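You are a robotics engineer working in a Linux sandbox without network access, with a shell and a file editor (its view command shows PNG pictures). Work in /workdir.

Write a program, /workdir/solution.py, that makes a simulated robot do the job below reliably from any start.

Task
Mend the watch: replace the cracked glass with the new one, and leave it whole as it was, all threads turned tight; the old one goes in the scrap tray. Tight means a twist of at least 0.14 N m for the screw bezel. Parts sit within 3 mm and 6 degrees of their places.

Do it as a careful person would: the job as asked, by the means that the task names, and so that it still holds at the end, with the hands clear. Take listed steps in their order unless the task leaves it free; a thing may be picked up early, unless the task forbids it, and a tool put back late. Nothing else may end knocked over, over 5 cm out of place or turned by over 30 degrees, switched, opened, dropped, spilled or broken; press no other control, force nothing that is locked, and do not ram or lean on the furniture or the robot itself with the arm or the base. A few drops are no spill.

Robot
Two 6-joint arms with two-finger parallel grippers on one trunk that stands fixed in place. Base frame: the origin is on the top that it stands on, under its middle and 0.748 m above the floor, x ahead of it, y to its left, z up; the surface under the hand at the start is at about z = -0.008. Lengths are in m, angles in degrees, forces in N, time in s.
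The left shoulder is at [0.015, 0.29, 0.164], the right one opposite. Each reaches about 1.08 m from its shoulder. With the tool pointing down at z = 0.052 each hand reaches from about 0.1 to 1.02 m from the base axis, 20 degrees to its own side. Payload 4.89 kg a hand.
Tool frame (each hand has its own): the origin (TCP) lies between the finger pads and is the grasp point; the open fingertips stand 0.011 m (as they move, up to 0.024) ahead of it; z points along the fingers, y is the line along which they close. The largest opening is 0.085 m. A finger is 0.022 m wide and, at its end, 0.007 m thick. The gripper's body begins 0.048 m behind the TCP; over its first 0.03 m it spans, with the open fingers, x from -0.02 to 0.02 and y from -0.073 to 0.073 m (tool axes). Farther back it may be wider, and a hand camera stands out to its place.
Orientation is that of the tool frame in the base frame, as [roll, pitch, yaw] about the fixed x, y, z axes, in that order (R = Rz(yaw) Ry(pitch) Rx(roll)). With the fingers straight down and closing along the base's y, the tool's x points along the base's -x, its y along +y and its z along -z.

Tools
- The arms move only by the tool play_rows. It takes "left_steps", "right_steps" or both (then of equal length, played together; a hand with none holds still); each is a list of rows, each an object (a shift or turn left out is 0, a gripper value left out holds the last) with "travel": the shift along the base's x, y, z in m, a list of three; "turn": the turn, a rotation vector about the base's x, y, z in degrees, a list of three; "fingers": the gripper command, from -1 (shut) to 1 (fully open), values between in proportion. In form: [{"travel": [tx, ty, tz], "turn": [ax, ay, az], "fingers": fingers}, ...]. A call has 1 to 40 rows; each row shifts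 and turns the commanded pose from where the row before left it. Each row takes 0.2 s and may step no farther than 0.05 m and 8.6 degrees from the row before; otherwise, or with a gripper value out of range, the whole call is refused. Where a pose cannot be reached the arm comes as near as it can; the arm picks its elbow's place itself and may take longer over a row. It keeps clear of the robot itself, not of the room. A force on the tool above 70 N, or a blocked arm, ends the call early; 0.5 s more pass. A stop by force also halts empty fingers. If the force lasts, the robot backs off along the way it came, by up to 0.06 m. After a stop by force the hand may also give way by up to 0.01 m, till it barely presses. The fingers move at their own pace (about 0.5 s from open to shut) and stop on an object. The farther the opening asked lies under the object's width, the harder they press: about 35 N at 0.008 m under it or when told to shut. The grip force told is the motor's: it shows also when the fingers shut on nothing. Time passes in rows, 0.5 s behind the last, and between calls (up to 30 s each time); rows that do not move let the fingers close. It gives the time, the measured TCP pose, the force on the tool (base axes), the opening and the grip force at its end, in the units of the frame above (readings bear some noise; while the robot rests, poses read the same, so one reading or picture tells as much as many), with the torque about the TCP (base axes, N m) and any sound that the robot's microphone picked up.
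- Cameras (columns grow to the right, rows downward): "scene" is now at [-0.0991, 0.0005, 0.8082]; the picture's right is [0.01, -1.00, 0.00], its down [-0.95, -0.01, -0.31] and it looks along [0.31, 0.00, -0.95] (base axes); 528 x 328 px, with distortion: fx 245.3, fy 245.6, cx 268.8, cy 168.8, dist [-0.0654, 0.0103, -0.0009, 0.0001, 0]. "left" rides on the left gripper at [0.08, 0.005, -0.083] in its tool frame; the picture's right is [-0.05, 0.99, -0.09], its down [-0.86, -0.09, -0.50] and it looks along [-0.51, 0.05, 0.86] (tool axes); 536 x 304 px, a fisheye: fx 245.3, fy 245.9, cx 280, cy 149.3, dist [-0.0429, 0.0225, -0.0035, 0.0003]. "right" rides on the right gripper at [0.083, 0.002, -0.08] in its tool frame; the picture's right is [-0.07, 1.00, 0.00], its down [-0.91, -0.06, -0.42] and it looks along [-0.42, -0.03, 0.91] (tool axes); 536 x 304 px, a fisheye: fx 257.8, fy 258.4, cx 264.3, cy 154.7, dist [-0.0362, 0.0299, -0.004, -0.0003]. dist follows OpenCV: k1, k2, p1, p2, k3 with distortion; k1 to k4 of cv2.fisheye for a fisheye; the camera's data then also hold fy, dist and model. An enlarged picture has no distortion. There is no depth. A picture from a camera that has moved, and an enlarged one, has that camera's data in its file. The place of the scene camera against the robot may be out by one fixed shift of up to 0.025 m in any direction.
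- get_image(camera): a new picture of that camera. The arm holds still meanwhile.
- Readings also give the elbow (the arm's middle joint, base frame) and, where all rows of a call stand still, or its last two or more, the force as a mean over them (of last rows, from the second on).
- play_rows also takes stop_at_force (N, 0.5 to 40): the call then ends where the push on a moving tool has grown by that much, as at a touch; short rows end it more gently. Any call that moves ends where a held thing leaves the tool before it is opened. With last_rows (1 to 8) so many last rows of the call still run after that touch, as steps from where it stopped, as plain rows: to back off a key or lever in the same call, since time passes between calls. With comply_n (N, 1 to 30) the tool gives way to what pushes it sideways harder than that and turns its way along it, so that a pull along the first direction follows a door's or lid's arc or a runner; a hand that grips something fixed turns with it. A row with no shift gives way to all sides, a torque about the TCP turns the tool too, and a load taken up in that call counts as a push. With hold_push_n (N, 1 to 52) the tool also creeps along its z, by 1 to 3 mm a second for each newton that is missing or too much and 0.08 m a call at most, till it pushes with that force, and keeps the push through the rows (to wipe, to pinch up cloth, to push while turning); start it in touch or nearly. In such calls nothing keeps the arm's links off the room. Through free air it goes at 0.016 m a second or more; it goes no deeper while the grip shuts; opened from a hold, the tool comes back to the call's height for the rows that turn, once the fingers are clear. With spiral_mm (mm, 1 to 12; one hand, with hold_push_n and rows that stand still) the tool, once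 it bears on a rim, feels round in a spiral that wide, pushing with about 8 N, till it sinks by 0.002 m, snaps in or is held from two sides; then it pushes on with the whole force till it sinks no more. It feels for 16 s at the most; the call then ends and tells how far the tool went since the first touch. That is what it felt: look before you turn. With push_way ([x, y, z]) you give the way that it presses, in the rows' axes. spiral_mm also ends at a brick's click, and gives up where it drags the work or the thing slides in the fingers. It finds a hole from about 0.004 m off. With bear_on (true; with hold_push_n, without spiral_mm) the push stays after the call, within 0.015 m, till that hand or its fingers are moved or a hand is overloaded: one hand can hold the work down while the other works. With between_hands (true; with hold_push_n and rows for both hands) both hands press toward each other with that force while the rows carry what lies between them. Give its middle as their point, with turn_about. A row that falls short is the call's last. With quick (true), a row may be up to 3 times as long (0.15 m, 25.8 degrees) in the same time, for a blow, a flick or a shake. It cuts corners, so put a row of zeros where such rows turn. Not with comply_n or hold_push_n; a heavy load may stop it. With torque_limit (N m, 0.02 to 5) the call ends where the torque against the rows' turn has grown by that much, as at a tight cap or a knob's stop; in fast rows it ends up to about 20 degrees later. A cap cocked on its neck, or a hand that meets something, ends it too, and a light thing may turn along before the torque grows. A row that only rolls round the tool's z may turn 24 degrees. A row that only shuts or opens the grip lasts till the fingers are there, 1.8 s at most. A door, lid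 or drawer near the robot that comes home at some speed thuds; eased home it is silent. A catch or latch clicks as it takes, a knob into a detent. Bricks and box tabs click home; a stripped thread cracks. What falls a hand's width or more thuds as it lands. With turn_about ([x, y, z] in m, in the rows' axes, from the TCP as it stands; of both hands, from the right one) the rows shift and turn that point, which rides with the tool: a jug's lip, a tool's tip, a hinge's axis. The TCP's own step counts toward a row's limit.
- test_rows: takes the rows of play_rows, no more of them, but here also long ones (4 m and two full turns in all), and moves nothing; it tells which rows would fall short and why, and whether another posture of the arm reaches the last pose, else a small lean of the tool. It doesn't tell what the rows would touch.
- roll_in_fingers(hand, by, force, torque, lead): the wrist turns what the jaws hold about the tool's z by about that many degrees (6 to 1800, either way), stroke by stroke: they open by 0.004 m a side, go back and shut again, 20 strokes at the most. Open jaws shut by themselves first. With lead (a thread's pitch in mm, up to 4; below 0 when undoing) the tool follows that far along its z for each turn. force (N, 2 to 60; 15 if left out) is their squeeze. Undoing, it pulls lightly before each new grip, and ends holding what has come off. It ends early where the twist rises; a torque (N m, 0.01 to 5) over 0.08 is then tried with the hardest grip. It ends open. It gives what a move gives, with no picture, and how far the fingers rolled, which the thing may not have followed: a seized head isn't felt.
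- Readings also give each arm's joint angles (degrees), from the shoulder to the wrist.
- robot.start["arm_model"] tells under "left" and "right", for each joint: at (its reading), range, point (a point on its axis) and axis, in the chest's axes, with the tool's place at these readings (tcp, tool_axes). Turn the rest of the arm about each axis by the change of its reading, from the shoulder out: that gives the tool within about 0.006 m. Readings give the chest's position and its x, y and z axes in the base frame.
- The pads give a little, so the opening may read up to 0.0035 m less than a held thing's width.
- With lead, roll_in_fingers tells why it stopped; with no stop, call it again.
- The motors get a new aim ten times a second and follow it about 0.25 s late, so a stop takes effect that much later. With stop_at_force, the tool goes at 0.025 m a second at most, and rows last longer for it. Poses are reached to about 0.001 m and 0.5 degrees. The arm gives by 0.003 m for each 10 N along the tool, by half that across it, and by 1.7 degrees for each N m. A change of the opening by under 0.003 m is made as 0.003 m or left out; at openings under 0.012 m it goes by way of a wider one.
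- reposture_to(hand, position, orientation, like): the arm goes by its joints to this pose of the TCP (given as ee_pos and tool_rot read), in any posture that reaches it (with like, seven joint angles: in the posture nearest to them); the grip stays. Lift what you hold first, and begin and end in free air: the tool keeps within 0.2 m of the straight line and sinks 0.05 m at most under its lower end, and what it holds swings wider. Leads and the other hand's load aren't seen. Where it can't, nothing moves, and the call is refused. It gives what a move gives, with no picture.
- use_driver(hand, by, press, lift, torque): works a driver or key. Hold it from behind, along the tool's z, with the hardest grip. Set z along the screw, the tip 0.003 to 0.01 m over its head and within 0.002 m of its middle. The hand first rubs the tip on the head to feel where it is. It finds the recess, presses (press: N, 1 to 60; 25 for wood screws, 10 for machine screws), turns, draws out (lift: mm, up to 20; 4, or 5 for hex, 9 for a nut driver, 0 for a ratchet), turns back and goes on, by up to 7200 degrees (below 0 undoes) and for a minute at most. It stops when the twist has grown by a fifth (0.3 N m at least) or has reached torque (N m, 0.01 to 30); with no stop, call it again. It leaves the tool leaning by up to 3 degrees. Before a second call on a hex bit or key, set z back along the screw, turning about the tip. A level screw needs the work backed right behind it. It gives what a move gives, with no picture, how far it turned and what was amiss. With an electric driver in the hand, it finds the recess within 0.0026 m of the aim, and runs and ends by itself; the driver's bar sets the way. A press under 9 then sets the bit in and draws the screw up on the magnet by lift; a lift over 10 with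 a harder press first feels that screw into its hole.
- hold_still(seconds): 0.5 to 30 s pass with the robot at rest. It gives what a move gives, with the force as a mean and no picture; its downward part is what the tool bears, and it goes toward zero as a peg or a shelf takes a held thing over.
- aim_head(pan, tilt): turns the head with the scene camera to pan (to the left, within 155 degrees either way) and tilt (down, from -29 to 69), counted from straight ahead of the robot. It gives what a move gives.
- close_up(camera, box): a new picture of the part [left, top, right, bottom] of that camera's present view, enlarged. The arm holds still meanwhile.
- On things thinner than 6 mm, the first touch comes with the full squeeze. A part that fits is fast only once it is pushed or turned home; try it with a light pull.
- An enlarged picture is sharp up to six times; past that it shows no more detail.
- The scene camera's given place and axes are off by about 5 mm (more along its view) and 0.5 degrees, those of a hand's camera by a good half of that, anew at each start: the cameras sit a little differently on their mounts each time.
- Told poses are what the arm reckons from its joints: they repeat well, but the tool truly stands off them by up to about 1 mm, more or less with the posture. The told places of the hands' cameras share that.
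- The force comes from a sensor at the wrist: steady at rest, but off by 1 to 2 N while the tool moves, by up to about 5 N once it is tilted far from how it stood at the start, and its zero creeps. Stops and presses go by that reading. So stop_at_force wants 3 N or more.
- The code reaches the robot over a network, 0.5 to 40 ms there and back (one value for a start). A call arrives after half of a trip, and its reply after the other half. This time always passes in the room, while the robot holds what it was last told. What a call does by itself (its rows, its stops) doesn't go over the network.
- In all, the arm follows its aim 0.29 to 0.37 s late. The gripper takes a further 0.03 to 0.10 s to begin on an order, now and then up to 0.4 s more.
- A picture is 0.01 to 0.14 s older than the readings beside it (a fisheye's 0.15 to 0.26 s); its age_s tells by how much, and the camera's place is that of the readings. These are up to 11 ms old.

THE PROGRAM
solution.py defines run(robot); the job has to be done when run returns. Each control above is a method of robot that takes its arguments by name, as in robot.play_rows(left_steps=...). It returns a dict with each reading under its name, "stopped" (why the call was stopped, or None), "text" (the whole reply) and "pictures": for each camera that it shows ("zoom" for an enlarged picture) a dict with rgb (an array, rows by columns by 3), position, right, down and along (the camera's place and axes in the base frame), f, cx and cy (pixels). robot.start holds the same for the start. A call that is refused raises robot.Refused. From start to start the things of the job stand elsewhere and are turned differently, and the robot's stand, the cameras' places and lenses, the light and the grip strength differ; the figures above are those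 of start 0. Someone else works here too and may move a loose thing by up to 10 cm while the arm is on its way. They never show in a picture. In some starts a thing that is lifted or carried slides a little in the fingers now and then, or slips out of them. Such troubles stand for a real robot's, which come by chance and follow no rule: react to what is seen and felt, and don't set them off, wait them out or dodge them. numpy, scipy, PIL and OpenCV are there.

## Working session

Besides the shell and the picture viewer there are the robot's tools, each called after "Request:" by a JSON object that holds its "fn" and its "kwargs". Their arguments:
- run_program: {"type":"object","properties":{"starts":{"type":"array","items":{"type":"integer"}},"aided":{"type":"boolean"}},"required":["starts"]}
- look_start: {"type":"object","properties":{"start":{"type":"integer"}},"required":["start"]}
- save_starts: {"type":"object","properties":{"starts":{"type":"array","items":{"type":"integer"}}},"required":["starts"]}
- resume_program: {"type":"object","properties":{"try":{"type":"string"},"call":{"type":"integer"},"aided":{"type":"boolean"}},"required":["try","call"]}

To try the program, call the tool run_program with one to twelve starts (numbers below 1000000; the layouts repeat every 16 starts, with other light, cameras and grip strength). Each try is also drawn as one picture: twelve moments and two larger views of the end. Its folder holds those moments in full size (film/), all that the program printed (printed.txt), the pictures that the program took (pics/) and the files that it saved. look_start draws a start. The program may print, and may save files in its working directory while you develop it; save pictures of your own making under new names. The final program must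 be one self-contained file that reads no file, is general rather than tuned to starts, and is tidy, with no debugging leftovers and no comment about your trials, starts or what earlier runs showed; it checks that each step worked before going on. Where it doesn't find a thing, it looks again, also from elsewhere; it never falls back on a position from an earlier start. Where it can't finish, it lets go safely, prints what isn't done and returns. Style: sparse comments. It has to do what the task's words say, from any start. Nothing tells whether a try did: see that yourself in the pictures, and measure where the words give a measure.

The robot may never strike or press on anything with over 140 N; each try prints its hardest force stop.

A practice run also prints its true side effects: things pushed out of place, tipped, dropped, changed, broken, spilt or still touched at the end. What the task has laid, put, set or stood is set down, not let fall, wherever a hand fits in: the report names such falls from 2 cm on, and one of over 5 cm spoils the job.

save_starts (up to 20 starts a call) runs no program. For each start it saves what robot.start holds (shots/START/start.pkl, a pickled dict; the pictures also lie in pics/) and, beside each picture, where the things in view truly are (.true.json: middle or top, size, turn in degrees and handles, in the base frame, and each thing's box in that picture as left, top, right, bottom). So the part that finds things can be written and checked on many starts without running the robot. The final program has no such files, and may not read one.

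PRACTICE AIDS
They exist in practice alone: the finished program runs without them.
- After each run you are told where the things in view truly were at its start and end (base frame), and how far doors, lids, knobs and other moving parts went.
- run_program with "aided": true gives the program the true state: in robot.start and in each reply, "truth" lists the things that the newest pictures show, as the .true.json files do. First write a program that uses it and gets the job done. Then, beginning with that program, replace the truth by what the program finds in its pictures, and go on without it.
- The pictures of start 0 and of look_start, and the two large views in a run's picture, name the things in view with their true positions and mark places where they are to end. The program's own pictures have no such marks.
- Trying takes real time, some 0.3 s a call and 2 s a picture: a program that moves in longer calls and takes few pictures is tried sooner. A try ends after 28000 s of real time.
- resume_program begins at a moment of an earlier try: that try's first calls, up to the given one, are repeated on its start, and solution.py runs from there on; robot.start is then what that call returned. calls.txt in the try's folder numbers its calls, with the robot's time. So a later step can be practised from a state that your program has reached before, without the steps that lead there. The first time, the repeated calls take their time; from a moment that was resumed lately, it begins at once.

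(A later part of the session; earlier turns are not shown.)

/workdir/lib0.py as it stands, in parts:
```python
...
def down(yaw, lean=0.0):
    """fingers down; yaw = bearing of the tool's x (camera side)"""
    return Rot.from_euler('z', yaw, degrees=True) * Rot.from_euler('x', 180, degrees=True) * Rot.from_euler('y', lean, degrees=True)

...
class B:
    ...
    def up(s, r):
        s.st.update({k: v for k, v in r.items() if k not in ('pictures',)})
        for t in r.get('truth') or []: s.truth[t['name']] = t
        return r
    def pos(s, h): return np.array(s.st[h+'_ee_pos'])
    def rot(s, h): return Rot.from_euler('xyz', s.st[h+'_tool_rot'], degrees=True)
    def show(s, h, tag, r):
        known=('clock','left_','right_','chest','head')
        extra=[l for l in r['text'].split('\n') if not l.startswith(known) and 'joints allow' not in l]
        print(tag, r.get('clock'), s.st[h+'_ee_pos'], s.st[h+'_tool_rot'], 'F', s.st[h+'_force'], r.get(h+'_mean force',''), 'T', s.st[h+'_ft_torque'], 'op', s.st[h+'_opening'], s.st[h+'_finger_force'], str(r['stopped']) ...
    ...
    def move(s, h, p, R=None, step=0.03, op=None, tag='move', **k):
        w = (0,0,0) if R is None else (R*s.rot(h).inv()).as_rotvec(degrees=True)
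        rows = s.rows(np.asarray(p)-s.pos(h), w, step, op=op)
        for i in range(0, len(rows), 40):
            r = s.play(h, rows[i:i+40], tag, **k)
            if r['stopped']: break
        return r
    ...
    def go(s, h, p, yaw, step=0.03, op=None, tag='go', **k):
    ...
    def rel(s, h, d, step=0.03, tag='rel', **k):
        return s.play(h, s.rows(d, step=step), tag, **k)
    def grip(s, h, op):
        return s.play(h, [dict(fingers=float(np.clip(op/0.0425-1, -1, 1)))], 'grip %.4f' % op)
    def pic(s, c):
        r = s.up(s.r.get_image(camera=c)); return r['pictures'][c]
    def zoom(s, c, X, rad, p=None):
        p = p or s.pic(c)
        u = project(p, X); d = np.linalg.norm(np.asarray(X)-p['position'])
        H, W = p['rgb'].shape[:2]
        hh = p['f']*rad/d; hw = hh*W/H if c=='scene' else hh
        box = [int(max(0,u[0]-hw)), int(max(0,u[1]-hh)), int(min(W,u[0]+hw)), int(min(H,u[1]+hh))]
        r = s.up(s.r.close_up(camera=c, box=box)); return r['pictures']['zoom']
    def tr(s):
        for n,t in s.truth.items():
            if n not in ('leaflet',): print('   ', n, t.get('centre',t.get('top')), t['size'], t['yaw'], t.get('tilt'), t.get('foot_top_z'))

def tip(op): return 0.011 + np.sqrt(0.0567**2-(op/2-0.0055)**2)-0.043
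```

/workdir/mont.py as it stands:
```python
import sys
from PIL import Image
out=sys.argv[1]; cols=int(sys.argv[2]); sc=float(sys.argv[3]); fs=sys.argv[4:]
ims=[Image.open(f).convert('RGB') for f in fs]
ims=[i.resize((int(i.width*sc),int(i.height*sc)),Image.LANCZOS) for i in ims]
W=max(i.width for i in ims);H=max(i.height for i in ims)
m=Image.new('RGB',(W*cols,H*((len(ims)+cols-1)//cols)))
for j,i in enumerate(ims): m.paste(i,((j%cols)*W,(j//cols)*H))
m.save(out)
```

Request:
{"fn": "resume_program", "kwargs": {"try": "010_start4", "call": 74, "aided": true}}

```text
start 4: the program ran to its end; ended at 180 s after 14 calls; force stops 0; side effects: none; picture: runs/011_start4/film.png
truly, at the start (base frame, m): new glass middle [0.21, 0.168, -0.001], turned -158.0 degrees; sealing ring middle [0.191, 0.055, 0.035], turned -95.0 degrees; watch lid middle [0.191, 0.055, 0.038], turned -95.0 degrees; cracked glass middle [0.191, 0.055, 0.037], turned -95.0 degrees; scrap tray top [0.167, -0.139, -0.003], turned 146.0 degrees; leaflet middle [0.452, -0.083, 0.136], turned -81.0 degrees
truly, at the end (base frame, m): new glass middle [0.21, 0.168, -0.001], turned -158.0 degrees; sealing ring middle [0.191, 0.054, 0.035], turned -97.0 degrees; screw bezel middle [0.28, 0.14, -0.002], turned 83.0 degrees; watch lid middle [0.11, 0.171, 0.0], turned -96.0 degrees; cracked glass middle [0.191, 0.054, 0.037], turned -97.0 degrees; scrap tray top [0.167, -0.139, -0.003], turned 146.0 degrees; scrap tray middle [0.167, -0.139, 0.002], turned 146.0 degrees; leaflet middle [0.452, -0.084, 0.136], turned -82.0 degrees
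[]
grip 0.0470 171.0 [0.1918, 0.0552, 0.0586] [179.8, 0.2, 89.8] F [0.4, 0.3, 2.0] [-0.34, 0.7, 3.68] T [-0.08, -0.02, -0.01] op 0.048 1.9 stopped in row 1 (left hand):  ['stopped in row 1 (left hand): the held thing left the tool; the commanded pose is now the measured one']
rel 172.2 [0.1917, 0.0553, 0.0611] [179.8, 0.2, 89.8] F [-0.2, 0.4, -0.4]  T [-0.06, -0.03, -0.02] op 0.048 1.4 None []
      {'name': 'sealing ring', 'centre': [0.191, 0.054, 0.038], 'size': [0.049, 0.049, 0.006], 'yaw': -96.0, 'tilt': 0, 'foot_top_z': [0.035, 0.041]}
      {'name': 'cracked glass', 'centre': [0.191, 0.054, 0.039], 'size': [0.048, 0.048, 0.012], 'yaw': -97.0, 'tilt': 0, 'foot_top_z': [0.033, 0.045]}
rel 173.5 [0.1917, 0.0554, 0.0583] [179.8, 0.3, 89.8] F [0.0, 0.9, 1.1]  T [-0.13, -0.01, -0.01] op 0.048 0.9 None []
grip 0.0560 174.6 [0.1917, 0.0554, 0.0583] [179.8, 0.3, 89.8] F [-0.2, 1.0, 0.7] [-0.16, 0.87, 0.7] T [-0.14, -0.03, 0.0] op 0.056 0.0 None []
      {'name': 'sealing ring', 'centre': [0.191, 0.054, 0.035], 'size': [0.049, 0.049, 0.006], 'yaw': -96.0, 'tilt': 0, 'foot_top_z': [0.032, 0.038]}
      {'name': 'cracked glass', 'centre': [0.191, 0.054, 0.037], 'size': [0.048, 0.048, 0.012], 'yaw': -97.0, 'tilt': 0, 'foot_top_z': [0.03, 0.043]}
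go 175.4 [0.1906, 0.0553, 0.0561] [179.8, 0.2, 89.8] F [0.1, 0.5, 0.8]  T [-0.06, -0.01, 0.0] op 0.056 0.0 None []
grip 0.0484 176.5 [0.1906, 0.0552, 0.056] [179.8, -0.3, 89.8] F [-0.6, 0.6, 0.5] [-0.34, 0.63, 0.63] T [-0.08, -0.09, 0.0] op 0.0489 0.1 None []
rel 177.8 [0.1907, 0.0545, 0.0598] [179.8, -0.3, 89.8] F [-0.8, 0.5, 0.0]  T [-0.08, -0.11, -0.01] op 0.0491 0.0 None []
      {'name': 'sealing ring', 'centre': [0.191, 0.054, 0.035], 'size': [0.049, 0.049, 0.006], 'yaw': -97.0, 'tilt': 0, 'foot_top_z': [0.032, 0.038]}
      {'name': 'cracked glass', 'centre': [0.191, 0.054, 0.037], 'size': [0.048, 0.048, 0.012], 'yaw': -97.0, 'tilt': 0, 'foot_top_z': [0.03, 0.043]}
rel 179.0 [0.1908, 0.0542, 0.0568] [179.8, -0.3, 89.8] F [0.3, 0.1, 0.2]  T [-0.02, 0.04, -0.01] op 0.0489 0.1 None []
grip 0.0560 180.1 [0.1908, 0.0542, 0.0568] [179.8, -0.3, 89.8] F [0.3, 0.0, 0.2] [0.33, 0.08, 0.26] T [0.01, 0.03, 0.0] op 0.056 0.1 None []
      {'name': 'sealing ring', 'centre': [0.191, 0.054, 0.035], 'size': [0.049, 0.049, 0.006], 'yaw': -97.0, 'tilt': 0, 'foot_top_z': [0.032, 0.038]}
      {'name': 'cracked glass', 'centre': [0.191, 0.054, 0.037], 'size': [0.048, 0.048, 0.012], 'yaw': -97.0, 'tilt': 0, 'foot_top_z': [0.03, 0.043]}
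```

```bash
cd /workdir; cat lib0.py > solution.py; cat >> solution.py <<'EOF'
def run(robot):
    b=B(robot); h='left'; g='right'
    W=np.array([0.191,0.055,0.038]); zt=-0.007; R=90
    def t():
        b.pic(h)
        for n in ('sealing ring','cracked glass'): print('     ',b.truth[n])
    b.go(g,[*b.pos(g)[:2],0.38],-180,op=0)
    b.go(g,[0.2,-0.1,0.38],-90)
    b.go(g,[0.19,-0.09,0.2],-90)
    b.go(h,[W[0],W[1],0.033+tip(0.049)],R,step=0.01)
    b.grip(h,0.04)
    Rg=down(-90,-50); z=Rg.apply([0,0,1]); x=Rg.apply([1,0,0])
    P=np.array([W[0],W[1],0.043])-0.0244*z-0.011*x
    b.move(g,P-0.09*z+[0,0,0.006],Rg); print(b.st['right_joint angles'])
    b.pic('scene')
    print(robot.test_rows(right_steps=[dict(travel=(0.005*z).tolist())]*18+[dict(travel=[0,0,-0.004])]*4)['text'])
    b.move(g,P+[0,0,0.006],Rg,step=0.005,stop_at_force=5); print(P)
    b.pic(g); b.zoom('scene',W+[0,-0.03,0.05],0.12); b.pic(h)
    b.rel(g,[0,0,-0.01],step=0.001,stop_at_force=4)
    for i in range(7):
        b.rel(h,[0,0,0.002],step=0.001); print('   R',b.st['right_force'],b.st['right_ee_pos'])
    b.zoom(g,W,0.04); b.zoom(h,W,0.04); b.tr()
EOF
```

```text
(no output)
```

Request:
{"fn": "resume_program", "kwargs": {"try": "010_start4", "call": 74, "aided": true}}

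```text
start 4: the program ran to its end; ended at 192 s after 25 calls; force stops 0; side effects: hunter seal is still touched; picture: runs/012_start4/film.png
truly, at the start (base frame, m): new glass middle [0.21, 0.168, -0.001], turned -158.0 degrees; sealing ring middle [0.191, 0.055, 0.035], turned -95.0 degrees; watch lid middle [0.191, 0.055, 0.038], turned -95.0 degrees; cracked glass middle [0.191, 0.055, 0.037], turned -95.0 degrees; scrap tray top [0.167, -0.139, -0.003], turned 146.0 degrees; leaflet middle [0.452, -0.083, 0.136], turned -81.0 degrees
truly, at the end (base frame, m): new glass middle [0.21, 0.168, -0.001], turned -158.0 degrees; sealing ring middle [0.19, 0.056, 0.049], turned -96.0 degrees; screw bezel middle [0.28, 0.14, -0.002], turned 83.0 degrees; watch lid middle [0.11, 0.171, 0.0], turned -96.0 degrees; cracked glass middle [0.191, 0.056, 0.037], turned -95.0 degrees; scrap tray top [0.167, -0.139, -0.003], turned 146.0 degrees; scrap tray middle [0.167, -0.139, 0.002], turned 146.0 degrees; leaflet middle [0.452, -0.084, 0.136], turned -82.0 degrees
 0.0] op 0.0603 0.0 None []
grip 0.0400 176.3 [0.1911, 0.0548, 0.0551] [179.8, 0.1, 89.7] F [0.2, 0.1, 0.2] [0.05, 0.17, 0.42] T [-0.02, 0.01, 0.0] op 0.0489 31.6 None []
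move 178.4 [0.191, -0.0293, 0.1347] [-179.6, 47.6, -89.7] F [-1.5, -1.7, 1.1]  T [0.02, -0.13, -0.16] op 0.0 29.4 None ["right hand out of reach, approached as far as the arm can: row 7 (row 7: the arm would meet the robot's body; short by 0.005 m and 3.0 degrees)"]
[25.9, -14.3, 0.0, 159.4, 170.8, 48.5, -54.4]
every row is in reach
move 182.9 [0.191, 0.0337, 0.081] [179.8, 49.7, -90.2] F [-0.9, -0.9, 2.0]  T [-0.1, -0.06, -0.1] op 0.0 29.3 stopped in row 20 (right hand) []
[0.191      0.04337918 0.06711051]
rel 184.1 [0.1909, 0.0333, 0.0806] [179.8, 49.7, -90.3] F [-1.7, -1.1, 1.4]  T [-0.08, -0.13, -0.18] op 0.0 29.9 stopped in row 3 (right hand): []
rel 185.2 [0.1906, 0.0559, 0.0558] [179.8, 0.1, 89.7] F [-0.2, 1.2, -2.3]  T [0.0, 0.01, -0.02] op 0.0489 31.7 None []
   R [-1.6, -1.9, 4.0] [0.1909, 0.033, 0.0813]
rel 186.3 [0.1909, 0.0558, 0.0584] [179.8, 0.3, 89.7] F [-0.3, 0.6, -0.2]  T [-0.05, -0.02, -0.02] op 0.0489 31.4 None []
   R [-1.2, -0.3, 1.2] [0.1909, 0.0329, 0.0809]
rel 187.3 [0.1909, 0.0558, 0.0607] [179.8, 0.3, 89.7] F [0.0, 1.2, -0.9]  T [-0.13, 0.01, -0.01] op 0.0489 31.1 None []
   R [-1.5, -1.2, 1.3] [0.1908, 0.0331, 0.0808]
rel 188.4 [0.1908, 0.0561, 0.0627] [179.8, 0.3, 89.7] F [0.0, 2.0, -0.5]  T [-0.23, 0.01, -0.01] op 0.0489 31.2 None []
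   R [-1.6, -1.2, 1.5] [0.1908, 0.0331, 0.0808]
rel 189.4 [0.1907, 0.0555, 0.0645] [179.8, 0.4, 89.7] F [-0.1, 2.2, 0.3]  T [-0.25, 0.0, -0.01] op 0.0489 31.8 None []
   R [-1.5, -1.6, 1.2] [0.1908, 0.033, 0.0809]
rel 190.5 [0.1907, 0.0556, 0.0663] [179.8, 0.3, 89.7] F [-0.1, 1.4, -0.5]  T [-0.11, -0.01, 0.01] op 0.0489 31.8 None []
   R [-1.7, -1.3, 1.6] [0.1908, 0.033, 0.0809]
rel 191.5 [0.1905, 0.0558, 0.0682] [179.8, 0.3, 89.7] F [-0.3, 1.3, -0.3]  T [-0.12, -0.03, 0.0] op 0.0489 31.2 None []
   R [-1.6, -1.3, 1.5] [0.1908, 0.0331, 0.0809]
    new glass [0.21, 0.168, -0.001] [0.048, 0.048, 0.012] -158.0 0 [-0.007, 0.005]
    sealing ring [0.19, 0.056, 0.049] [0.049, 0.049, 0.006] -96.0 0 [0.045, 0.052]
    screw bezel [0.28, 0.14, -0.002] [0.055, 0.055, 0.01] 83.0 0 [-0.007, 0.003]
    watch lid [0.11, 0.171, 0.0] [0.061, 0.061, 0.015] -96.0 0 [-0.007, 0.008]
    cracked glass [0.191, 0.056, 0.037] [0.048, 0.048, 0.012] -95.0 0 [0.03, 0.043]
    scrap tray [0.167, -0.139, 0.002] [0.107, 0.088, 0.018] 146.0 0 [-0.007, 0.011]
```

```bash
cd /workdir; ls runs/012_start4/pics/*.png; python3 mont.py pics/a.png 3 0.9 $(ls runs/012_start4/pics/*.png | grep -v 000_); head -18 runs/012_start4/printed.txt
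```

```text
runs/012_start4/pics/104_scene.png
runs/012_start4/pics/107_right.png
runs/012_start4/pics/108_scene.png
runs/012_start4/pics/109_zoom.png
runs/012_start4/pics/110_left.png
runs/012_start4/pics/119_right.png
runs/012_start4/pics/120_zoom.png
runs/012_start4/pics/121_left.png
runs/012_start4/pics/122_zoom.png
go 168.9 [0.5408, -0.1481, 0.3795] [179.8, -0.1, 180.0] F [-0.2, 0.2, -0.4]  T [-0.01, 0.0, 0.0] op 0.0 29.9 None []
go 172.0 [0.1996, -0.1005, 0.38] [-179.5, 0.0, -90.0] F [0.0, 0.0, -0.3]  T [0.0, 0.01, -0.02] op 0.0 29.3 None []
go 174.0 [0.1903, -0.0899, 0.2001] [179.6, -0.2, -90.1] F [0.2, 0.5, 0.0]  T [-0.06, 0.04, 0.03] op 0.0 29.5 None []
go 175.3 [0.1911, 0.055, 0.0542] [179.8, 0.1, 89.7] F [-0.1, 0.2, 0.8]  T [-0.03, -0.03, 0.0] op 0.0603 0.0 None []
grip 0.0400 176.3 [0.1911, 0.0548, 0.0551] [179.8, 0.1, 89.7] F [0.2, 0.1, 0.2] [0.05, 0.17, 0.42] T [-0.02, 0.01, 0.0] op 0.0489 31.6 None []
move 178.4 [0.191, -0.0293, 0.1347] [-179.6, 47.6, -89.7] F [-1.5, -1.7, 1.1]  T [0.02, -0.13, -0.16] op 0.0 29.4 None ["right hand out of reach, approached as far as the arm can: row 7 (row 7: the arm would meet the robot's body; short by 0.005 m and 3.0 degrees)"]
[25.9, -14.3, 0.0, 159.4, 170.8, 48.5, -54.4]
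every row is in reach
move 182.9 [0.191, 0.0337, 0.081] [179.8, 49.7, -90.2] F [-0.9, -0.9, 2.0]  T [-0.1, -0.06, -0.1] op 0.0 29.3 stopped in row 20 (right hand) []
[0.191      0.04337918 0.06711051]
rel 184.1 [0.1909, 0.0333, 0.0806] [179.8, 49.7, -90.3] F [-1.7, -1.1, 1.4]  T [-0.08, -0.13, -0.18] op 0.0 29.9 stopped in row 3 (right hand): []
rel 185.2 [0.1906, 0.0559, 0.0558] [179.8, 0.1, 89.7] F [-0.2, 1.2, -2.3]  T [0.0, 0.01, -0.02] op 0.0489 31.7 None []
   R [-1.6, -1.9, 4.0] [0.1909, 0.033, 0.0813]
rel 186.3 [0.1909, 0.0558, 0.0584] [179.8, 0.3, 89.7] F [-0.3, 0.6, -0.2]  T [-0.05, -0.02, -0.02] op 0.0489 31.4 None []
   R [-1.2, -0.3, 1.2] [0.1909, 0.0329, 0.0809]
rel 187.3 [0.1909, 0.0558, 0.0607] [179.8, 0.3, 89.7] F [0.0, 1.2, -0.9]  T [-0.13, 0.01, -0.01] op 0.0489 31.1 None []
   R [-1.5, -1.2, 1.3] [0.1908, 0.0331, 0.0808]
rel 188.4 [0.1908, 0.0561, 0.0627] [179.8, 0.3, 89.7] F [0.0, 2.0, -0.5]  T [-0.23, 0.01, -0.01] op 0.0489 31.2 None []
```

View /workdir/pics/a.png

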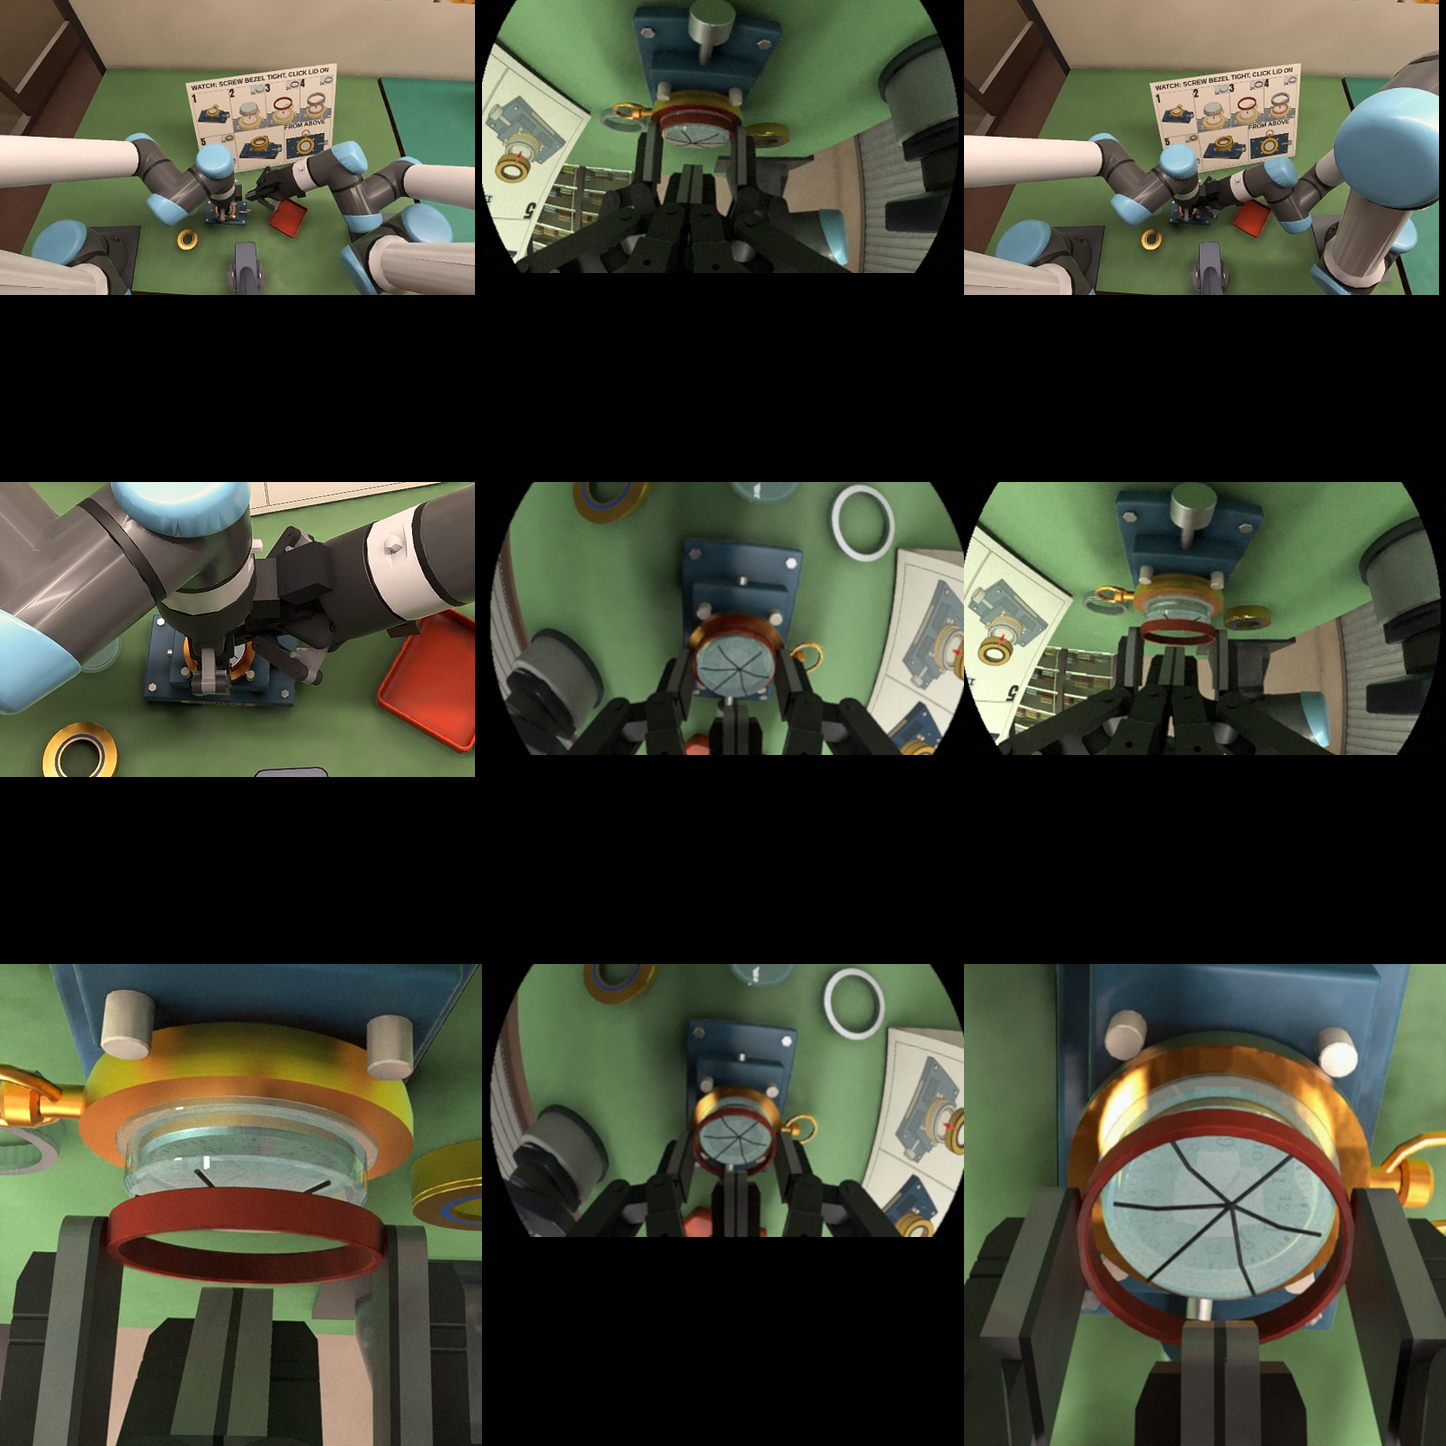

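```bash
cd /workdir; sed -i "s/    def show(s, h, tag, r):/    quiet=False\n    def show(s, h, tag, r):\n        if s.quiet: return/" lib0.py; cat lib0.py > solution.py; cat >> solution.py <<'EOF'
def run(robot):
    b=B(robot); h='left'; b.quiet=True
    W=np.array([0.191,0.055,0.038]); zt=-0.007; R=90
    def t(tag):
        r=b.up(robot.hold_still(seconds=0.5))
        print(tag,b.st['left_ee_pos'],b.st['left_tool_rot'],r['left_mean force'],b.st['left_opening'],b.st['left_finger_force'],[(b.truth[n]['centre'],b.truth[n]['yaw'],b.truth[n]['tilt']) for n in ('sealing ring','cracked glass')])
    b.pic(h)
    for dx,dy in ((0,0),(0,0),(0,0.001),(0,0),(0,-0.001),(0,0)):
        b.go(h,[W[0],W[1],0.033+tip(0.049)],R,step=0.01)
        b.grip(h,0.04); t('grip')
        if dx or dy: b.rel(h,[dx,dy,0]); t('side')
        b.rel(h,[0,0,0.002],step=0.001); t('up2 ')
        b.rel(h,[0,0,0.003],step=0.001); t('up5 ')
        b.rel(h,[-dx,-dy,-0.005],step=0.001); t('back')
        b.grip(h,0.056); b.rel(h,[0,0,0.01]); print()
EOF
```

```text
(no output)
```

Request:
{"fn": "resume_program", "kwargs": {"try": "010_start4", "call": 74, "aided": true}}

```text
start 4: the program ran to its end; ended at 244 s after 71 calls; force stops 0; side effects: none; picture: runs/013_start4/film.png
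truly, at the start (base frame, m): new glass middle [0.21, 0.168, -0.001], turned -158.0 degrees; sealing ring middle [0.191, 0.055, 0.035], turned -95.0 degrees; watch lid middle [0.191, 0.055, 0.038], turned -95.0 degrees; cracked glass middle [0.191, 0.055, 0.037], turned -95.0 degrees; scrap tray top [0.167, -0.139, -0.003], turned 146.0 degrees; leaflet middle [0.452, -0.083, 0.136], turned -81.0 degrees
truly, at the end (base frame, m): new glass middle [0.21, 0.168, -0.001], turned -158.0 degrees; sealing ring middle [0.191, 0.054, 0.035], turned -97.0 degrees; screw bezel middle [0.28, 0.14, -0.002], turned 83.0 degrees; watch lid middle [0.11, 0.171, 0.0], turned -96.0 degrees; cracked glass middle [0.191, 0.054, 0.037], turned -97.0 degrees; scrap tray top [0.167, -0.139, -0.003], turned 146.0 degrees; scrap tray middle [0.167, -0.139, 0.002], turned 146.0 degrees; leaflet middle [0.452, -0.084, 0.136], turned -82.0 degrees
.05] 0.0484 31.3 [([0.19, 0.056, 0.036], -96.0, 0), ([0.19, 0.055, 0.037], -96.0, 0)]
up2  [0.191, 0.0558, 0.0568] [179.8, 0.2, 90.1] [0.1, 0.16, 0.49] 0.0484 31.6 [([0.191, 0.056, 0.037], -96.0, 0), ([0.191, 0.055, 0.037], -96.0, 0)]
up5  [0.191, 0.0556, 0.06] [179.8, 0.2, 90.1] [0.12, 0.77, -0.04] 0.0484 31.7 [([0.191, 0.056, 0.04], -96.0, 0), ([0.191, 0.055, 0.037], -96.0, 0)]
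back [0.1911, 0.0547, 0.055] [179.8, 0.2, 90.1] [-0.29, 0.53, 0.29] 0.0484 31.7 [([0.191, 0.055, 0.035], -96.0, 0), ([0.191, 0.055, 0.037], -96.0, 0)]

grip [0.1911, 0.0548, 0.055] [-179.7, -0.3, 90.1] [0.32, 0.48, 0.63] 0.0484 31.5 [([0.191, 0.054, 0.035], -96.0, 1), ([0.191, 0.055, 0.037], -96.0, 0)]
up2  [0.191, 0.0547, 0.057] [-179.7, -0.3, 90.1] [0.07, 0.4, 0.12] 0.0484 31.1 [([0.191, 0.055, 0.037], -96.0, 1), ([0.191, 0.055, 0.037], -96.0, 2)]
up5  [0.191, 0.0549, 0.06] [-179.7, -0.3, 90.1] [-0.16, 0.83, 0.02] 0.0484 31.1 [([0.191, 0.055, 0.04], -96.0, 1), ([0.191, 0.055, 0.04], -96.0, 4)]
back [0.1911, 0.0547, 0.055] [-179.7, -0.3, 90.1] [-0.21, 0.38, 1.1] 0.0484 31.5 [([0.191, 0.055, 0.035], -96.0, 1), ([0.191, 0.055, 0.036], -96.0, 0)]

grip [0.1909, 0.0548, 0.0549] [179.8, 0.2, 90.1] [-0.04, 0.62, 0.49] 0.0484 31.4 [([0.191, 0.055, 0.035], -97.0, 0), ([0.191, 0.055, 0.036], -97.0, 0)]
side [0.1908, 0.0541, 0.0548] [179.8, 0.2, 90.1] [0.81, 2.67, 0.15] 0.0484 31.6 [([0.191, 0.054, 0.035], -97.0, 0), ([0.191, 0.054, 0.036], -97.0, 0)]
up2  [0.191, 0.054, 0.0561] [179.8, 0.1, 90.1] [1.57, 4.67, -1.53] 0.0484 31.5 [([0.191, 0.054, 0.036], -97.0, 0), ([0.191, 0.054, 0.038], -97.0, 0)]
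up5  [0.1912, 0.0533, 0.0592] [179.8, 0.2, 90.1] [-0.02, 0.7, -0.36] 0.0484 31.5 [([0.191, 0.053, 0.04], -97.0, 0), ([0.191, 0.053, 0.041], -97.0, 0)]
back [0.1913, 0.0546, 0.0549] [179.8, 0.2, 90.1] [0.12, 0.7, 0.68] 0.0484 31.9 [([0.191, 0.054, 0.035], -97.0, 0), ([0.191, 0.054, 0.036], -97.0, 0)]

grip [0.1912, 0.0554, 0.055] [179.8, -0.3, 89.6] [0.03, 0.13, 0.61] 0.0484 31.1 [([0.191, 0.054, 0.035], -97.0, 0), ([0.191, 0.054, 0.036], -97.0, 0)]
up2  [0.1913, 0.0551, 0.0566] [179.8, -0.3, 89.6] [0.28, 0.61, -0.2] 0.0484 31.3 [([0.191, 0.054, 0.037], -97.0, 0), ([0.191, 0.054, 0.038], -97.0, 0)]
up5  [0.1912, 0.0553, 0.0599] [179.8, -0.3, 89.6] [-0.2, 0.15, -0.04] 0.0484 31.5 [([0.191, 0.054, 0.04], -97.0, 0), ([0.191, 0.054, 0.041], -97.0, 0)]
back [0.1913, 0.0551, 0.055] [179.8, -0.3, 89.6] [0.1, 0.68, 1.48] 0.0484 31.4 [([0.191, 0.054, 0.035], -97.0, 0), ([0.191, 0.054, 0.036], -97.0, 0)]
```

```bash
cd /workdir; head -20 runs/013_start4/printed.txt
```

```text
grip [0.1913, 0.0558, 0.0542] [179.8, 0.2, 89.6] [-0.37, -0.23, 0.59] 0.0489 31.6 [([0.191, 0.055, 0.035], -96.0, 0), ([0.191, 0.055, 0.036], -95.0, 0)]
up2  [0.1912, 0.0558, 0.0563] [179.8, 0.2, 89.6] [-0.5, 0.41, 0.36] 0.0489 31.5 [([0.191, 0.055, 0.037], -96.0, 0), ([0.191, 0.055, 0.038], -96.0, 0)]
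up5  [0.1912, 0.0558, 0.0593] [179.8, 0.2, 89.6] [-0.22, 0.54, -0.11] 0.0489 31.8 [([0.191, 0.055, 0.04], -96.0, 0), ([0.191, 0.055, 0.041], -96.0, 0)]
back [0.1912, 0.0557, 0.0549] [179.8, 0.2, 89.6] [0.22, 0.29, 0.09] 0.0489 31.2 [([0.191, 0.055, 0.036], -96.0, 0), ([0.191, 0.055, 0.037], -96.0, 1)]

grip [0.1907, 0.0543, 0.0545] [-179.8, -0.3, 90.1] [-0.42, 0.58, 0.49] 0.0484 32.5 [([0.19, 0.055, 0.035], -96.0, 0), ([0.19, 0.055, 0.036], -96.0, 0)]
up2  [0.1905, 0.0543, 0.0566] [-179.8, -0.3, 90.1] [-0.23, 0.4, 0.14] 0.0484 31.8 [([0.19, 0.055, 0.037], -96.0, 0), ([0.19, 0.055, 0.037], -96.0, 0)]
up5  [0.1906, 0.0544, 0.0596] [-179.8, -0.3, 90.1] [0.21, 0.23, 0.02] 0.0484 31.8 [([0.19, 0.055, 0.04], -96.0, 0), ([0.19, 0.055, 0.037], -96.0, 0)]
back [0.1906, 0.0544, 0.0547] [-179.8, -0.3, 90.1] [0.06, 0.74, 0.45] 0.0484 31.8 [([0.19, 0.055, 0.035], -96.0, 0), ([0.19, 0.055, 0.037], -96.0, 0)]

grip [0.1905, 0.0548, 0.0553] [179.8, 0.2, 90.1] [0.23, 0.56, 0.24] 0.0484 31.5 [([0.19, 0.055, 0.036], -96.0, 0), ([0.19, 0.055, 0.037], -96.0, 0)]
side [0.1903, 0.0557, 0.0552] [179.8, 0.2, 90.1] [0.17, 0.25, 0.05] 0.0484 31.3 [([0.19, 0.056, 0.036], -96.0, 0), ([0.19, 0.055, 0.037], -96.0, 0)]
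up2  [0.191, 0.0558, 0.0568] [179.8, 0.2, 90.1] [0.1, 0.16, 0.49] 0.0484 31.6 [([0.191, 0.056, 0.037], -96.0, 0), ([0.191, 0.055, 0.037], -96.0, 0)]
up5  [0.191, 0.0556, 0.06] [179.8, 0.2, 90.1] [0.12, 0.77, -0.04] 0.0484 31.7 [([0.191, 0.056, 0.04], -96.0, 0), ([0.191, 0.055, 0.037], -96.0, 0)]
back [0.1911, 0.0547, 0.055] [179.8, 0.2, 90.1] [-0.29, 0.53, 0.29] 0.0484 31.7 [([0.191, 0.055, 0.035], -96.0, 0), ([0.191, 0.055, 0.037], -96.0, 0)]

grip [0.1911, 0.0548, 0.055] [-179.7, -0.3, 90.1] [0.32, 0.48, 0.63] 0.0484 31.5 [([0.191, 0.054, 0.035], -96.0, 1), ([0.191, 0.055, 0.037], -96.0, 0)]
up2  [0.191, 0.0547, 0.057] [-179.7, -0.3, 90.1] [0.07, 0.4, 0.12] 0.0484 31.1 [([0.191, 0.055, 0.037], -96.0, 1), ([0.191, 0.055, 0.037], -96.0, 2)]
up5  [0.191, 0.0549, 0.06] [-179.7, -0.3, 90.1] [-0.16, 0.83, 0.02] 0.0484 31.1 [([0.191, 0.055, 0.04], -96.0, 1), ([0.191, 0.055, 0.04], -96.0, 4)]
back [0.1911, 0.0547, 0.055] [-179.7, -0.3, 90.1] [-0.21, 0.38, 1.1] 0.0484 31.5 [([0.191, 0.055, 0.035], -96.0, 1), ([0.191, 0.055, 0.036], -96.0, 0)]
```

```bash
cd /workdir; cat lib0.py > solution.py; cat >> solution.py <<'EOF'
def run(robot):
    b=B(robot); h='left'; b.quiet=True
    W=np.array([0.191,0.055,0.038]); zt=-0.007; R=90
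    def t(tag):
        print(tag,np.round((b.pos(h)-[*W[:2],0.055])*1000,1),b.st['left_force'],b.st['left_opening'],[(np.round((np.array(b.truth[n]['centre'])-[*W[:2],z])*1000).astype(int).tolist(),b.truth[n]['yaw'],b.truth[n]['tilt']) for n,z in (('sealing ring',0.035),('cracked glass',0.0366))])
    b.pic(h)
    for ax,amp in ((1,0.001),(0,0.001),(1,0.0015),(0,0.0015)):
        e=np.eye(3)[ax]*amp
        b.go(h,[W[0],W[1],0.033+tip(0.049)],R,step=0.01)
        b.grip(h,0.04); t('grip')
        b.rel(h,[0,-0.0015,0]);t('wedge'); b.rel(h,[0,0.0015,0])
        for i in range(3):
            b.rel(h,[0,0,0.002]); t('up  ')
            b.rel(h,e); t(' +  ')
            b.rel(h,-2*e); t(' -  ')
            b.rel(h,e); t(' 0  ')
        b.rel(h,[0,0,-0.006],step=0.001); t('back')
        b.grip(h,0.056); b.rel(h,[0,0,0.01]); print()
EOF
```

```text
(no output)
```

Request:
{"fn": "resume_program", "kwargs": {"try": "010_start4", "call": 74, "aided": true}}

```text
start 4: the program ran to its end; ended at 239 s after 77 calls; force stops 0; side effects: none; picture: runs/014_start4/film.png
truly, at the start (base frame, m): new glass middle [0.21, 0.168, -0.001], turned -158.0 degrees; sealing ring middle [0.191, 0.055, 0.035], turned -95.0 degrees; watch lid middle [0.191, 0.055, 0.038], turned -95.0 degrees; cracked glass middle [0.191, 0.055, 0.037], turned -95.0 degrees; scrap tray top [0.167, -0.139, -0.003], turned 146.0 degrees; leaflet middle [0.452, -0.083, 0.136], turned -81.0 degrees
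truly, at the end (base frame, m): new glass middle [0.21, 0.168, -0.001], turned -158.0 degrees; sealing ring middle [0.191, 0.055, 0.035], turned -99.0 degrees; screw bezel middle [0.28, 0.14, -0.002], turned 83.0 degrees; watch lid middle [0.11, 0.171, 0.0], turned -96.0 degrees; cracked glass middle [0.191, 0.055, 0.037], turned -97.0 degrees; scrap tray top [0.167, -0.139, -0.003], turned 146.0 degrees; scrap tray middle [0.167, -0.139, 0.002], turned 146.0 degrees; leaflet middle [0.452, -0.084, 0.136], turned -82.0 degrees
.1 1.3 0.5] [-0.1, 0.5, -0.6] 0.0484 [([0, 1, 2], -96.0, 0), ([0, 0, 0], -96.0, 0)]
 -   [-0.1 -1.7  0.5] [0.0, 0.9, 0.7] 0.0484 [([0, -2, 2], -96.0, 0), ([0, -1, 0], -96.0, 0)]
 0   [-0.1 -0.7  0.5] [0.1, 0.2, 0.2] 0.0484 [([0, -1, 2], -96.0, 0), ([0, 0, 0], -96.0, 0)]
up   [0.2 0.3 2.6] [-0.1, 0.5, 0.2] 0.0484 [([0, 0, 4], -96.0, 0), ([0, 0, 0], -96.0, 0)]
 +   [0.2 1.4 2.5] [0.0, 0.4, -0.1] 0.0484 [([0, 1, 4], -96.0, 0), ([0, 0, 0], -96.0, 0)]
 -   [ 0.  -2.2  2.5] [0.4, 0.4, 0.3] 0.0484 [([0, -2, 4], -96.0, 0), ([0, -1, 0], -96.0, 0)]
 0   [0.1 0.1 2.2] [0.2, 0.2, 0.3] 0.0484 [([0, 0, 4], -96.0, 0), ([0, 1, 0], -96.0, 0)]
up   [0.4 0.2 4.4] [0.2, 0.1, 0.3] 0.0484 [([0, 0, 6], -96.0, 0), ([0, 1, 0], -96.0, 0)]
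 +   [0.2 1.4 4.5] [0.0, 0.2, 0.4] 0.0484 [([0, 1, 6], -96.0, 0), ([0, 1, 0], -96.0, 0)]
 -   [-0.1 -2.1  4.5] [0.0, 0.5, 0.2] 0.0484 [([0, -2, 6], -96.0, 0), ([0, -1, 0], -96.0, 0)]
 0   [0.2 0.4 4.5] [0.3, 0.7, -0.3] 0.0484 [([0, 0, 6], -96.0, 0), ([0, 1, 0], -96.0, 0)]
back [ 0.1  0.3 -1. ] [-0.2, 0.5, 0.8] 0.0484 [([0, 0, 1], -96.0, 0), ([0, 1, 0], -96.0, 0)]

grip [-0.9 -0.6  0.1] [0.0, 0.5, 0.5] 0.0484 [([-1, 1, 1], -98.0, 1), ([0, 0, 0], -97.0, 0)]
wedge [-0.9 -1.4 -0.1] [0.3, 0.8, 0.3] 0.0484 [([-1, -1, 1], -98.0, 1), ([0, 0, 0], -97.0, 0)]
up   [-0.9 -0.4  2. ] [-0.1, 0.5, 0.2] 0.0484 [([-1, 0, 3], -98.0, 1), ([0, 0, 0], -97.0, 0)]
 +   [ 1.3 -0.5  1.9] [-0.4, 0.6, 0.2] 0.0484 [([1, 0, 3], -98.0, 1), ([0, 0, 0], -97.0, 0)]
 -   [-1.  -0.4  1.9] [2.6, 0.6, -0.2] 0.0484 [([-1, 0, 3], -98.0, 1), ([-1, 0, 0], -97.0, 0)]
 0   [-0.2 -0.5  2. ] [0.2, 0.8, 0.0] 0.0484 [([-1, 0, 3], -98.0, 1), ([-1, 0, 0], -97.0, 0)]
up   [-0.4 -0.3  4. ] [-0.1, 0.1, 0.1] 0.0484 [([-1, 0, 5], -98.0, 1), ([-1, 0, 0], -97.0, 0)]
 +   [ 0.9 -0.5  3.9] [-0.1, 0.4, 0.4] 0.0484 [([1, 0, 5], -98.0, 1), ([0, 0, 0], -97.0, 0)]
 -   [-1.2 -0.6  3.9] [3.5, 0.3, -0.8] 0.0484 [([-1, 0, 5], -98.0, 1), ([-1, 0, 0], -97.0, 0)]
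 0   [-0.2 -0.6  4. ] [0.6, 0.6, 0.0] 0.0484 [([-1, 0, 5], -98.0, 1), ([-1, 0, 0], -97.0, 0)]
up   [-0.3 -0.4  5.8] [0.0, 0.3, 0.0] 0.0484 [([0, 0, 7], -98.0, 1), ([-1, 0, 0], -97.0, 0)]
 +   [ 0.9 -0.5  5.8] [0.0, 0.6, 0.0] 0.0484 [([1, 0, 7], -98.0, 1), ([0, 0, 0], -97.0, 0)]
 -   [-1.3 -0.5  6. ] [2.9, 0.3, -0.4] 0.0484 [([-1, 0, 6], -98.0, 1), ([-1, 0, 0], -97.0, 0)]
 0   [-0.3 -0.5  5.9] [-0.1, 0.6, 0.0] 0.0484 [([-1, 0, 6], -98.0, 1), ([-1, 0, 0], -97.0, 0)]
back [-0.4 -0.8 -0.2] [0.3, 0.8, 1.8] 0.0484 [([0, 0, 0], -98.0, 1), ([0, 0, -1], -97.0, 0)]
```

```bash
cd /workdir; d=$(ls -d runs/*_start4 | tail -1); echo $d; head -48 $d/printed.txt
```

```text
runs/014_start4
grip [ 0.   0.3 -0.5] [-0.3, 0.0, 0.6] 0.0489 [([0, 0, 0], -96.0, 0), ([0, 0, -1], -95.0, 0)]
wedge [-0.1 -0.9 -0.5] [-0.4, 0.1, 0.7] 0.0489 [([0, -1, 0], -96.0, 0), ([0, -1, -1], -96.0, 0)]
up   [-0.2  0.3  1.6] [-0.1, 0.1, -0.2] 0.0489 [([0, 0, 2], -96.0, 0), ([0, 0, 0], -96.0, 2)]
 +   [0.  1.3 1.6] [-0.5, 0.5, 0.1] 0.0489 [([0, 1, 2], -96.0, 0), ([0, 1, 0], -95.0, 2)]
 -   [-0.4 -0.6  1.4] [-0.4, 0.8, 0.0] 0.0489 [([0, -1, 2], -96.0, 0), ([0, -1, 0], -96.0, 2)]
 0   [-0.1  0.2  1.3] [0.1, 0.2, -0.4] 0.0489 [([0, 0, 2], -96.0, 0), ([0, 0, 0], -95.0, 2)]
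up   [-0.2  0.4  3.4] [-0.1, 0.1, -0.6] 0.0489 [([0, 0, 4], -96.0, 0), ([0, 0, 1], -96.0, 5)]
 +   [-0.3  1.2  3.4] [0.2, 0.3, -0.4] 0.0489 [([0, 1, 4], -96.0, 0), ([0, 0, 1], -95.0, 5)]
 -   [-0.1 -0.8  3.2] [0.1, 0.5, 0.0] 0.0489 [([0, -1, 4], -96.0, 0), ([0, -1, 1], -97.0, 4)]
 0   [-0.1  0.3  3.2] [0.0, 0.4, -0.1] 0.0489 [([0, 0, 4], -96.0, 0), ([0, 0, 1], -95.0, 4)]
up   [-0.1  0.3  5.3] [-0.4, 0.4, 0.3] 0.0489 [([0, 0, 6], -96.0, 0), ([0, 0, 2], -95.0, 7)]
 +   [0.  1.3 5.2] [-0.1, 0.5, 0.5] 0.0489 [([0, 1, 6], -96.0, 0), ([0, 0, 2], -95.0, 7)]
 -   [-0.1 -0.9  5.2] [-0.2, 0.6, 0.1] 0.0489 [([0, -1, 6], -96.0, 0), ([0, -1, 2], -97.0, 7)]
 0   [0.  0.3 5.1] [-0.2, 0.1, 0.0] 0.0489 [([0, 0, 6], -96.0, 0), ([0, 0, 2], -96.0, 7)]
back [-0.3  0.3 -0.3] [0.1, 0.5, 0.7] 0.0489 [([0, 0, 0], -96.0, 0), ([0, 0, -1], -96.0, 0)]

grip [ 0.1  0.2 -1.1] [0.4, 0.2, 0.8] 0.0489 [([0, 0, 0], -96.0, 0), ([0, 0, -1], -96.0, 0)]
wedge [ 0.8 -0.7 -1.1] [-0.3, 3.9, 1.3] 0.0489 [([0, -1, 0], -96.0, 0), ([1, -1, -1], -96.0, 0)]
up   [0.8 0.3 0.7] [-0.3, 0.2, 0.3] 0.0489 [([0, 0, 2], -96.0, 0), ([1, 0, 1], -96.0, 0)]
 +   [1.5 0.2 0.7] [-1.8, -0.1, 0.5] 0.0489 [([1, 0, 2], -96.0, 0), ([1, 0, 1], -96.0, 0)]
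 -   [-0.4  0.4  0.7] [0.7, 0.3, 0.1] 0.0489 [([-1, 0, 2], -96.0, 0), ([-1, 0, 1], -96.0, 0)]
 0   [0.5 0.3 0.6] [0.1, 0.1, 0.0] 0.0489 [([0, 0, 2], -96.0, 0), ([0, 0, 1], -96.0, 0)]
up   [0.4 0.5 3.3] [0.2, 0.3, 0.2] 0.0489 [([0, 0, 5], -96.0, 0), ([0, 0, 4], -96.0, 0)]
 +   [1.7 0.2 3.3] [-0.3, 0.3, 0.2] 0.0489 [([1, 0, 4], -96.0, 0), ([1, 0, 4], -96.0, 0)]
 -   [-0.3  0.3  3.1] [0.0, 0.0, -0.2] 0.0489 [([-1, 0, 4], -96.0, 0), ([-1, 0, 4], -96.0, 0)]
 0   [0.8 0.2 2.9] [0.3, 0.3, 0.0] 0.0489 [([0, 0, 4], -96.0, 0), ([0, 0, 4], -96.0, 0)]
up   [0.6 0.3 5. ] [0.3, 0.2, -0.6] 0.0489 [([0, 0, 6], -96.0, 0), ([0, 0, 5], -96.0, 0)]
 +   [1.7 0.3 4.9] [0.0, -0.1, -0.4] 0.0489 [([1, 0, 6], -96.0, 0), ([1, 0, 5], -96.0, 0)]
 -   [-0.2  0.6  4.9] [0.4, 0.0, -0.2] 0.0489 [([-1, 0, 6], -96.0, 0), ([-1, 0, 5], -96.0, 0)]
 0   [0.9 0.4 4.6] [0.7, 0.6, 0.1] 0.0489 [([0, 0, 6], -96.0, 0), ([0, 0, 5], -96.0, 0)]
back [ 0.8  0.3 -0.6] [-0.1, 0.7, 0.1] 0.0489 [([0, 0, 1], -96.0, 0), ([0, 0, 0], -96.0, 0)]

grip [ 0.1 -0.5 -1.3] [-0.1, 0.9, 0.4] 0.0484 [([0, -1, 0], -96.0, 0), ([0, 0, -1], -96.0, 0)]
wedge [-0.1 -1.4 -1.4] [-0.4, 1.1, 0.3] 0.0484 [([0, -1, 0], -96.0, 0), ([0, -1, -1], -96.0, 0)]
up   [-0.2 -0.3  0.6] [-0.2, 0.7, 0.2] 0.0484 [([0, 0, 2], -96.0, 0), ([0, 0, 0], -96.0, 2)]
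 +   [0.1 1.3 0.5] [-0.1, 0.5, -0.6] 0.0484 [([0, 1, 2], -96.0, 0), ([0, 0, 0], -96.0, 0)]
 -   [-0.1 -1.7  0.5] [0.0, 0.9, 0.7] 0.0484 [([0, -2, 2], -96.0, 0), ([0, -1, 0], -96.0, 0)]
 0   [-0.1 -0.7  0.5] [0.1, 0.2, 0.2] 0.0484 [([0, -1, 2], -96.0, 0), ([0, 0, 0], -96.0, 0)]
up   [0.2 0.3 2.6] [-0.1, 0.5, 0.2] 0.0484 [([0, 0, 4], -96.0, 0), ([0, 0, 0], -96.0, 0)]
 +   [0.2 1.4 2.5] [0.0, 0.4, -0.1] 0.0484 [([0, 1, 4], -96.0, 0), ([0, 0, 0], -96.0, 0)]
 -   [ 0.  -2.2  2.5] [0.4, 0.4, 0.3] 0.0484 [([0, -2, 4], -96.0, 0), ([0, -1, 0], -96.0, 0)]
 0   [0.1 0.1 2.2] [0.2, 0.2, 0.3] 0.0484 [([0, 0, 4], -96.0, 0), ([0, 1, 0], -96.0, 0)]
up   [0.4 0.2 4.4] [0.2, 0.1, 0.3] 0.0484 [([0, 0, 6], -96.0, 0), ([0, 1, 0], -96.0, 0)]
 +   [0.2 1.4 4.5] [0.0, 0.2, 0.4] 0.0484 [([0, 1, 6], -96.0, 0), ([0, 1, 0], -96.0, 0)]
 -   [-0.1 -2.1  4.5] [0.0, 0.5, 0.2] 0.0484 [([0, -2, 6], -96.0, 0), ([0, -1, 0], -96.0, 0)]
 0   [0.2 0.4 4.5] [0.3, 0.7, -0.3] 0.0484 [([0, 0, 6], -96.0, 0), ([0, 1, 0], -96.0, 0)]
back [ 0.1  0.3 -1. ] [-0.2, 0.5, 0.8] 0.0484 [([0, 0, 1], -96.0, 0), ([0, 1, 0], -96.0, 0)]
```

```bash
cd /workdir; cat lib0.py > solution.py; cat >> solution.py <<'EOF'
def run(robot):
    b=B(robot); h='left'; b.quiet=True
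    W=np.array([0.191,0.055,0.038]); zt=-0.007; R=90
    def t(tag):
        print(tag,b.st['left_ee_pos'],b.st['left_force'],b.st['left_opening'],b.st['left_finger_force'],[(b.truth[n]['centre'],b.truth[n]['tilt']) for n in ('sealing ring','cracked glass')])
    b.pic(h); t('start')
    b.rel(h,[0,0,0.03],step=0.005); t('lift')
    P=[0.16,0.16]
    b.go(h,[0.15,0.165,0.09],45); b.go(h,[0.15,0.165,0.022],45)
    b.rel(h,[0,0,-0.012],step=0.001,stop_at_force=4); t('set')
    b.grip(h,0.056); b.rel(h,[0,0,0.025]); b.zoom(h,[0.15,0.165,0],0.035); b.rel(h,[0,0,0.05])
    b.go(h,[W[0],W[1],0.08],R); b.zoom(h,W,0.035)
    for z in (0.061,0.059,0.057,0.055,0.054,0.053,0.052):
        b.go(h,[W[0],W[1],z],R,step=0.01); t('at  ')
        b.grip(h,0.047); t('g47 ')
        b.grip(h,0.036); t('g36 ')
        if z==0.057: b.zoom(h,W,0.035)
        b.grip(h,0.056)
EOF
```

```text
(no output)
```

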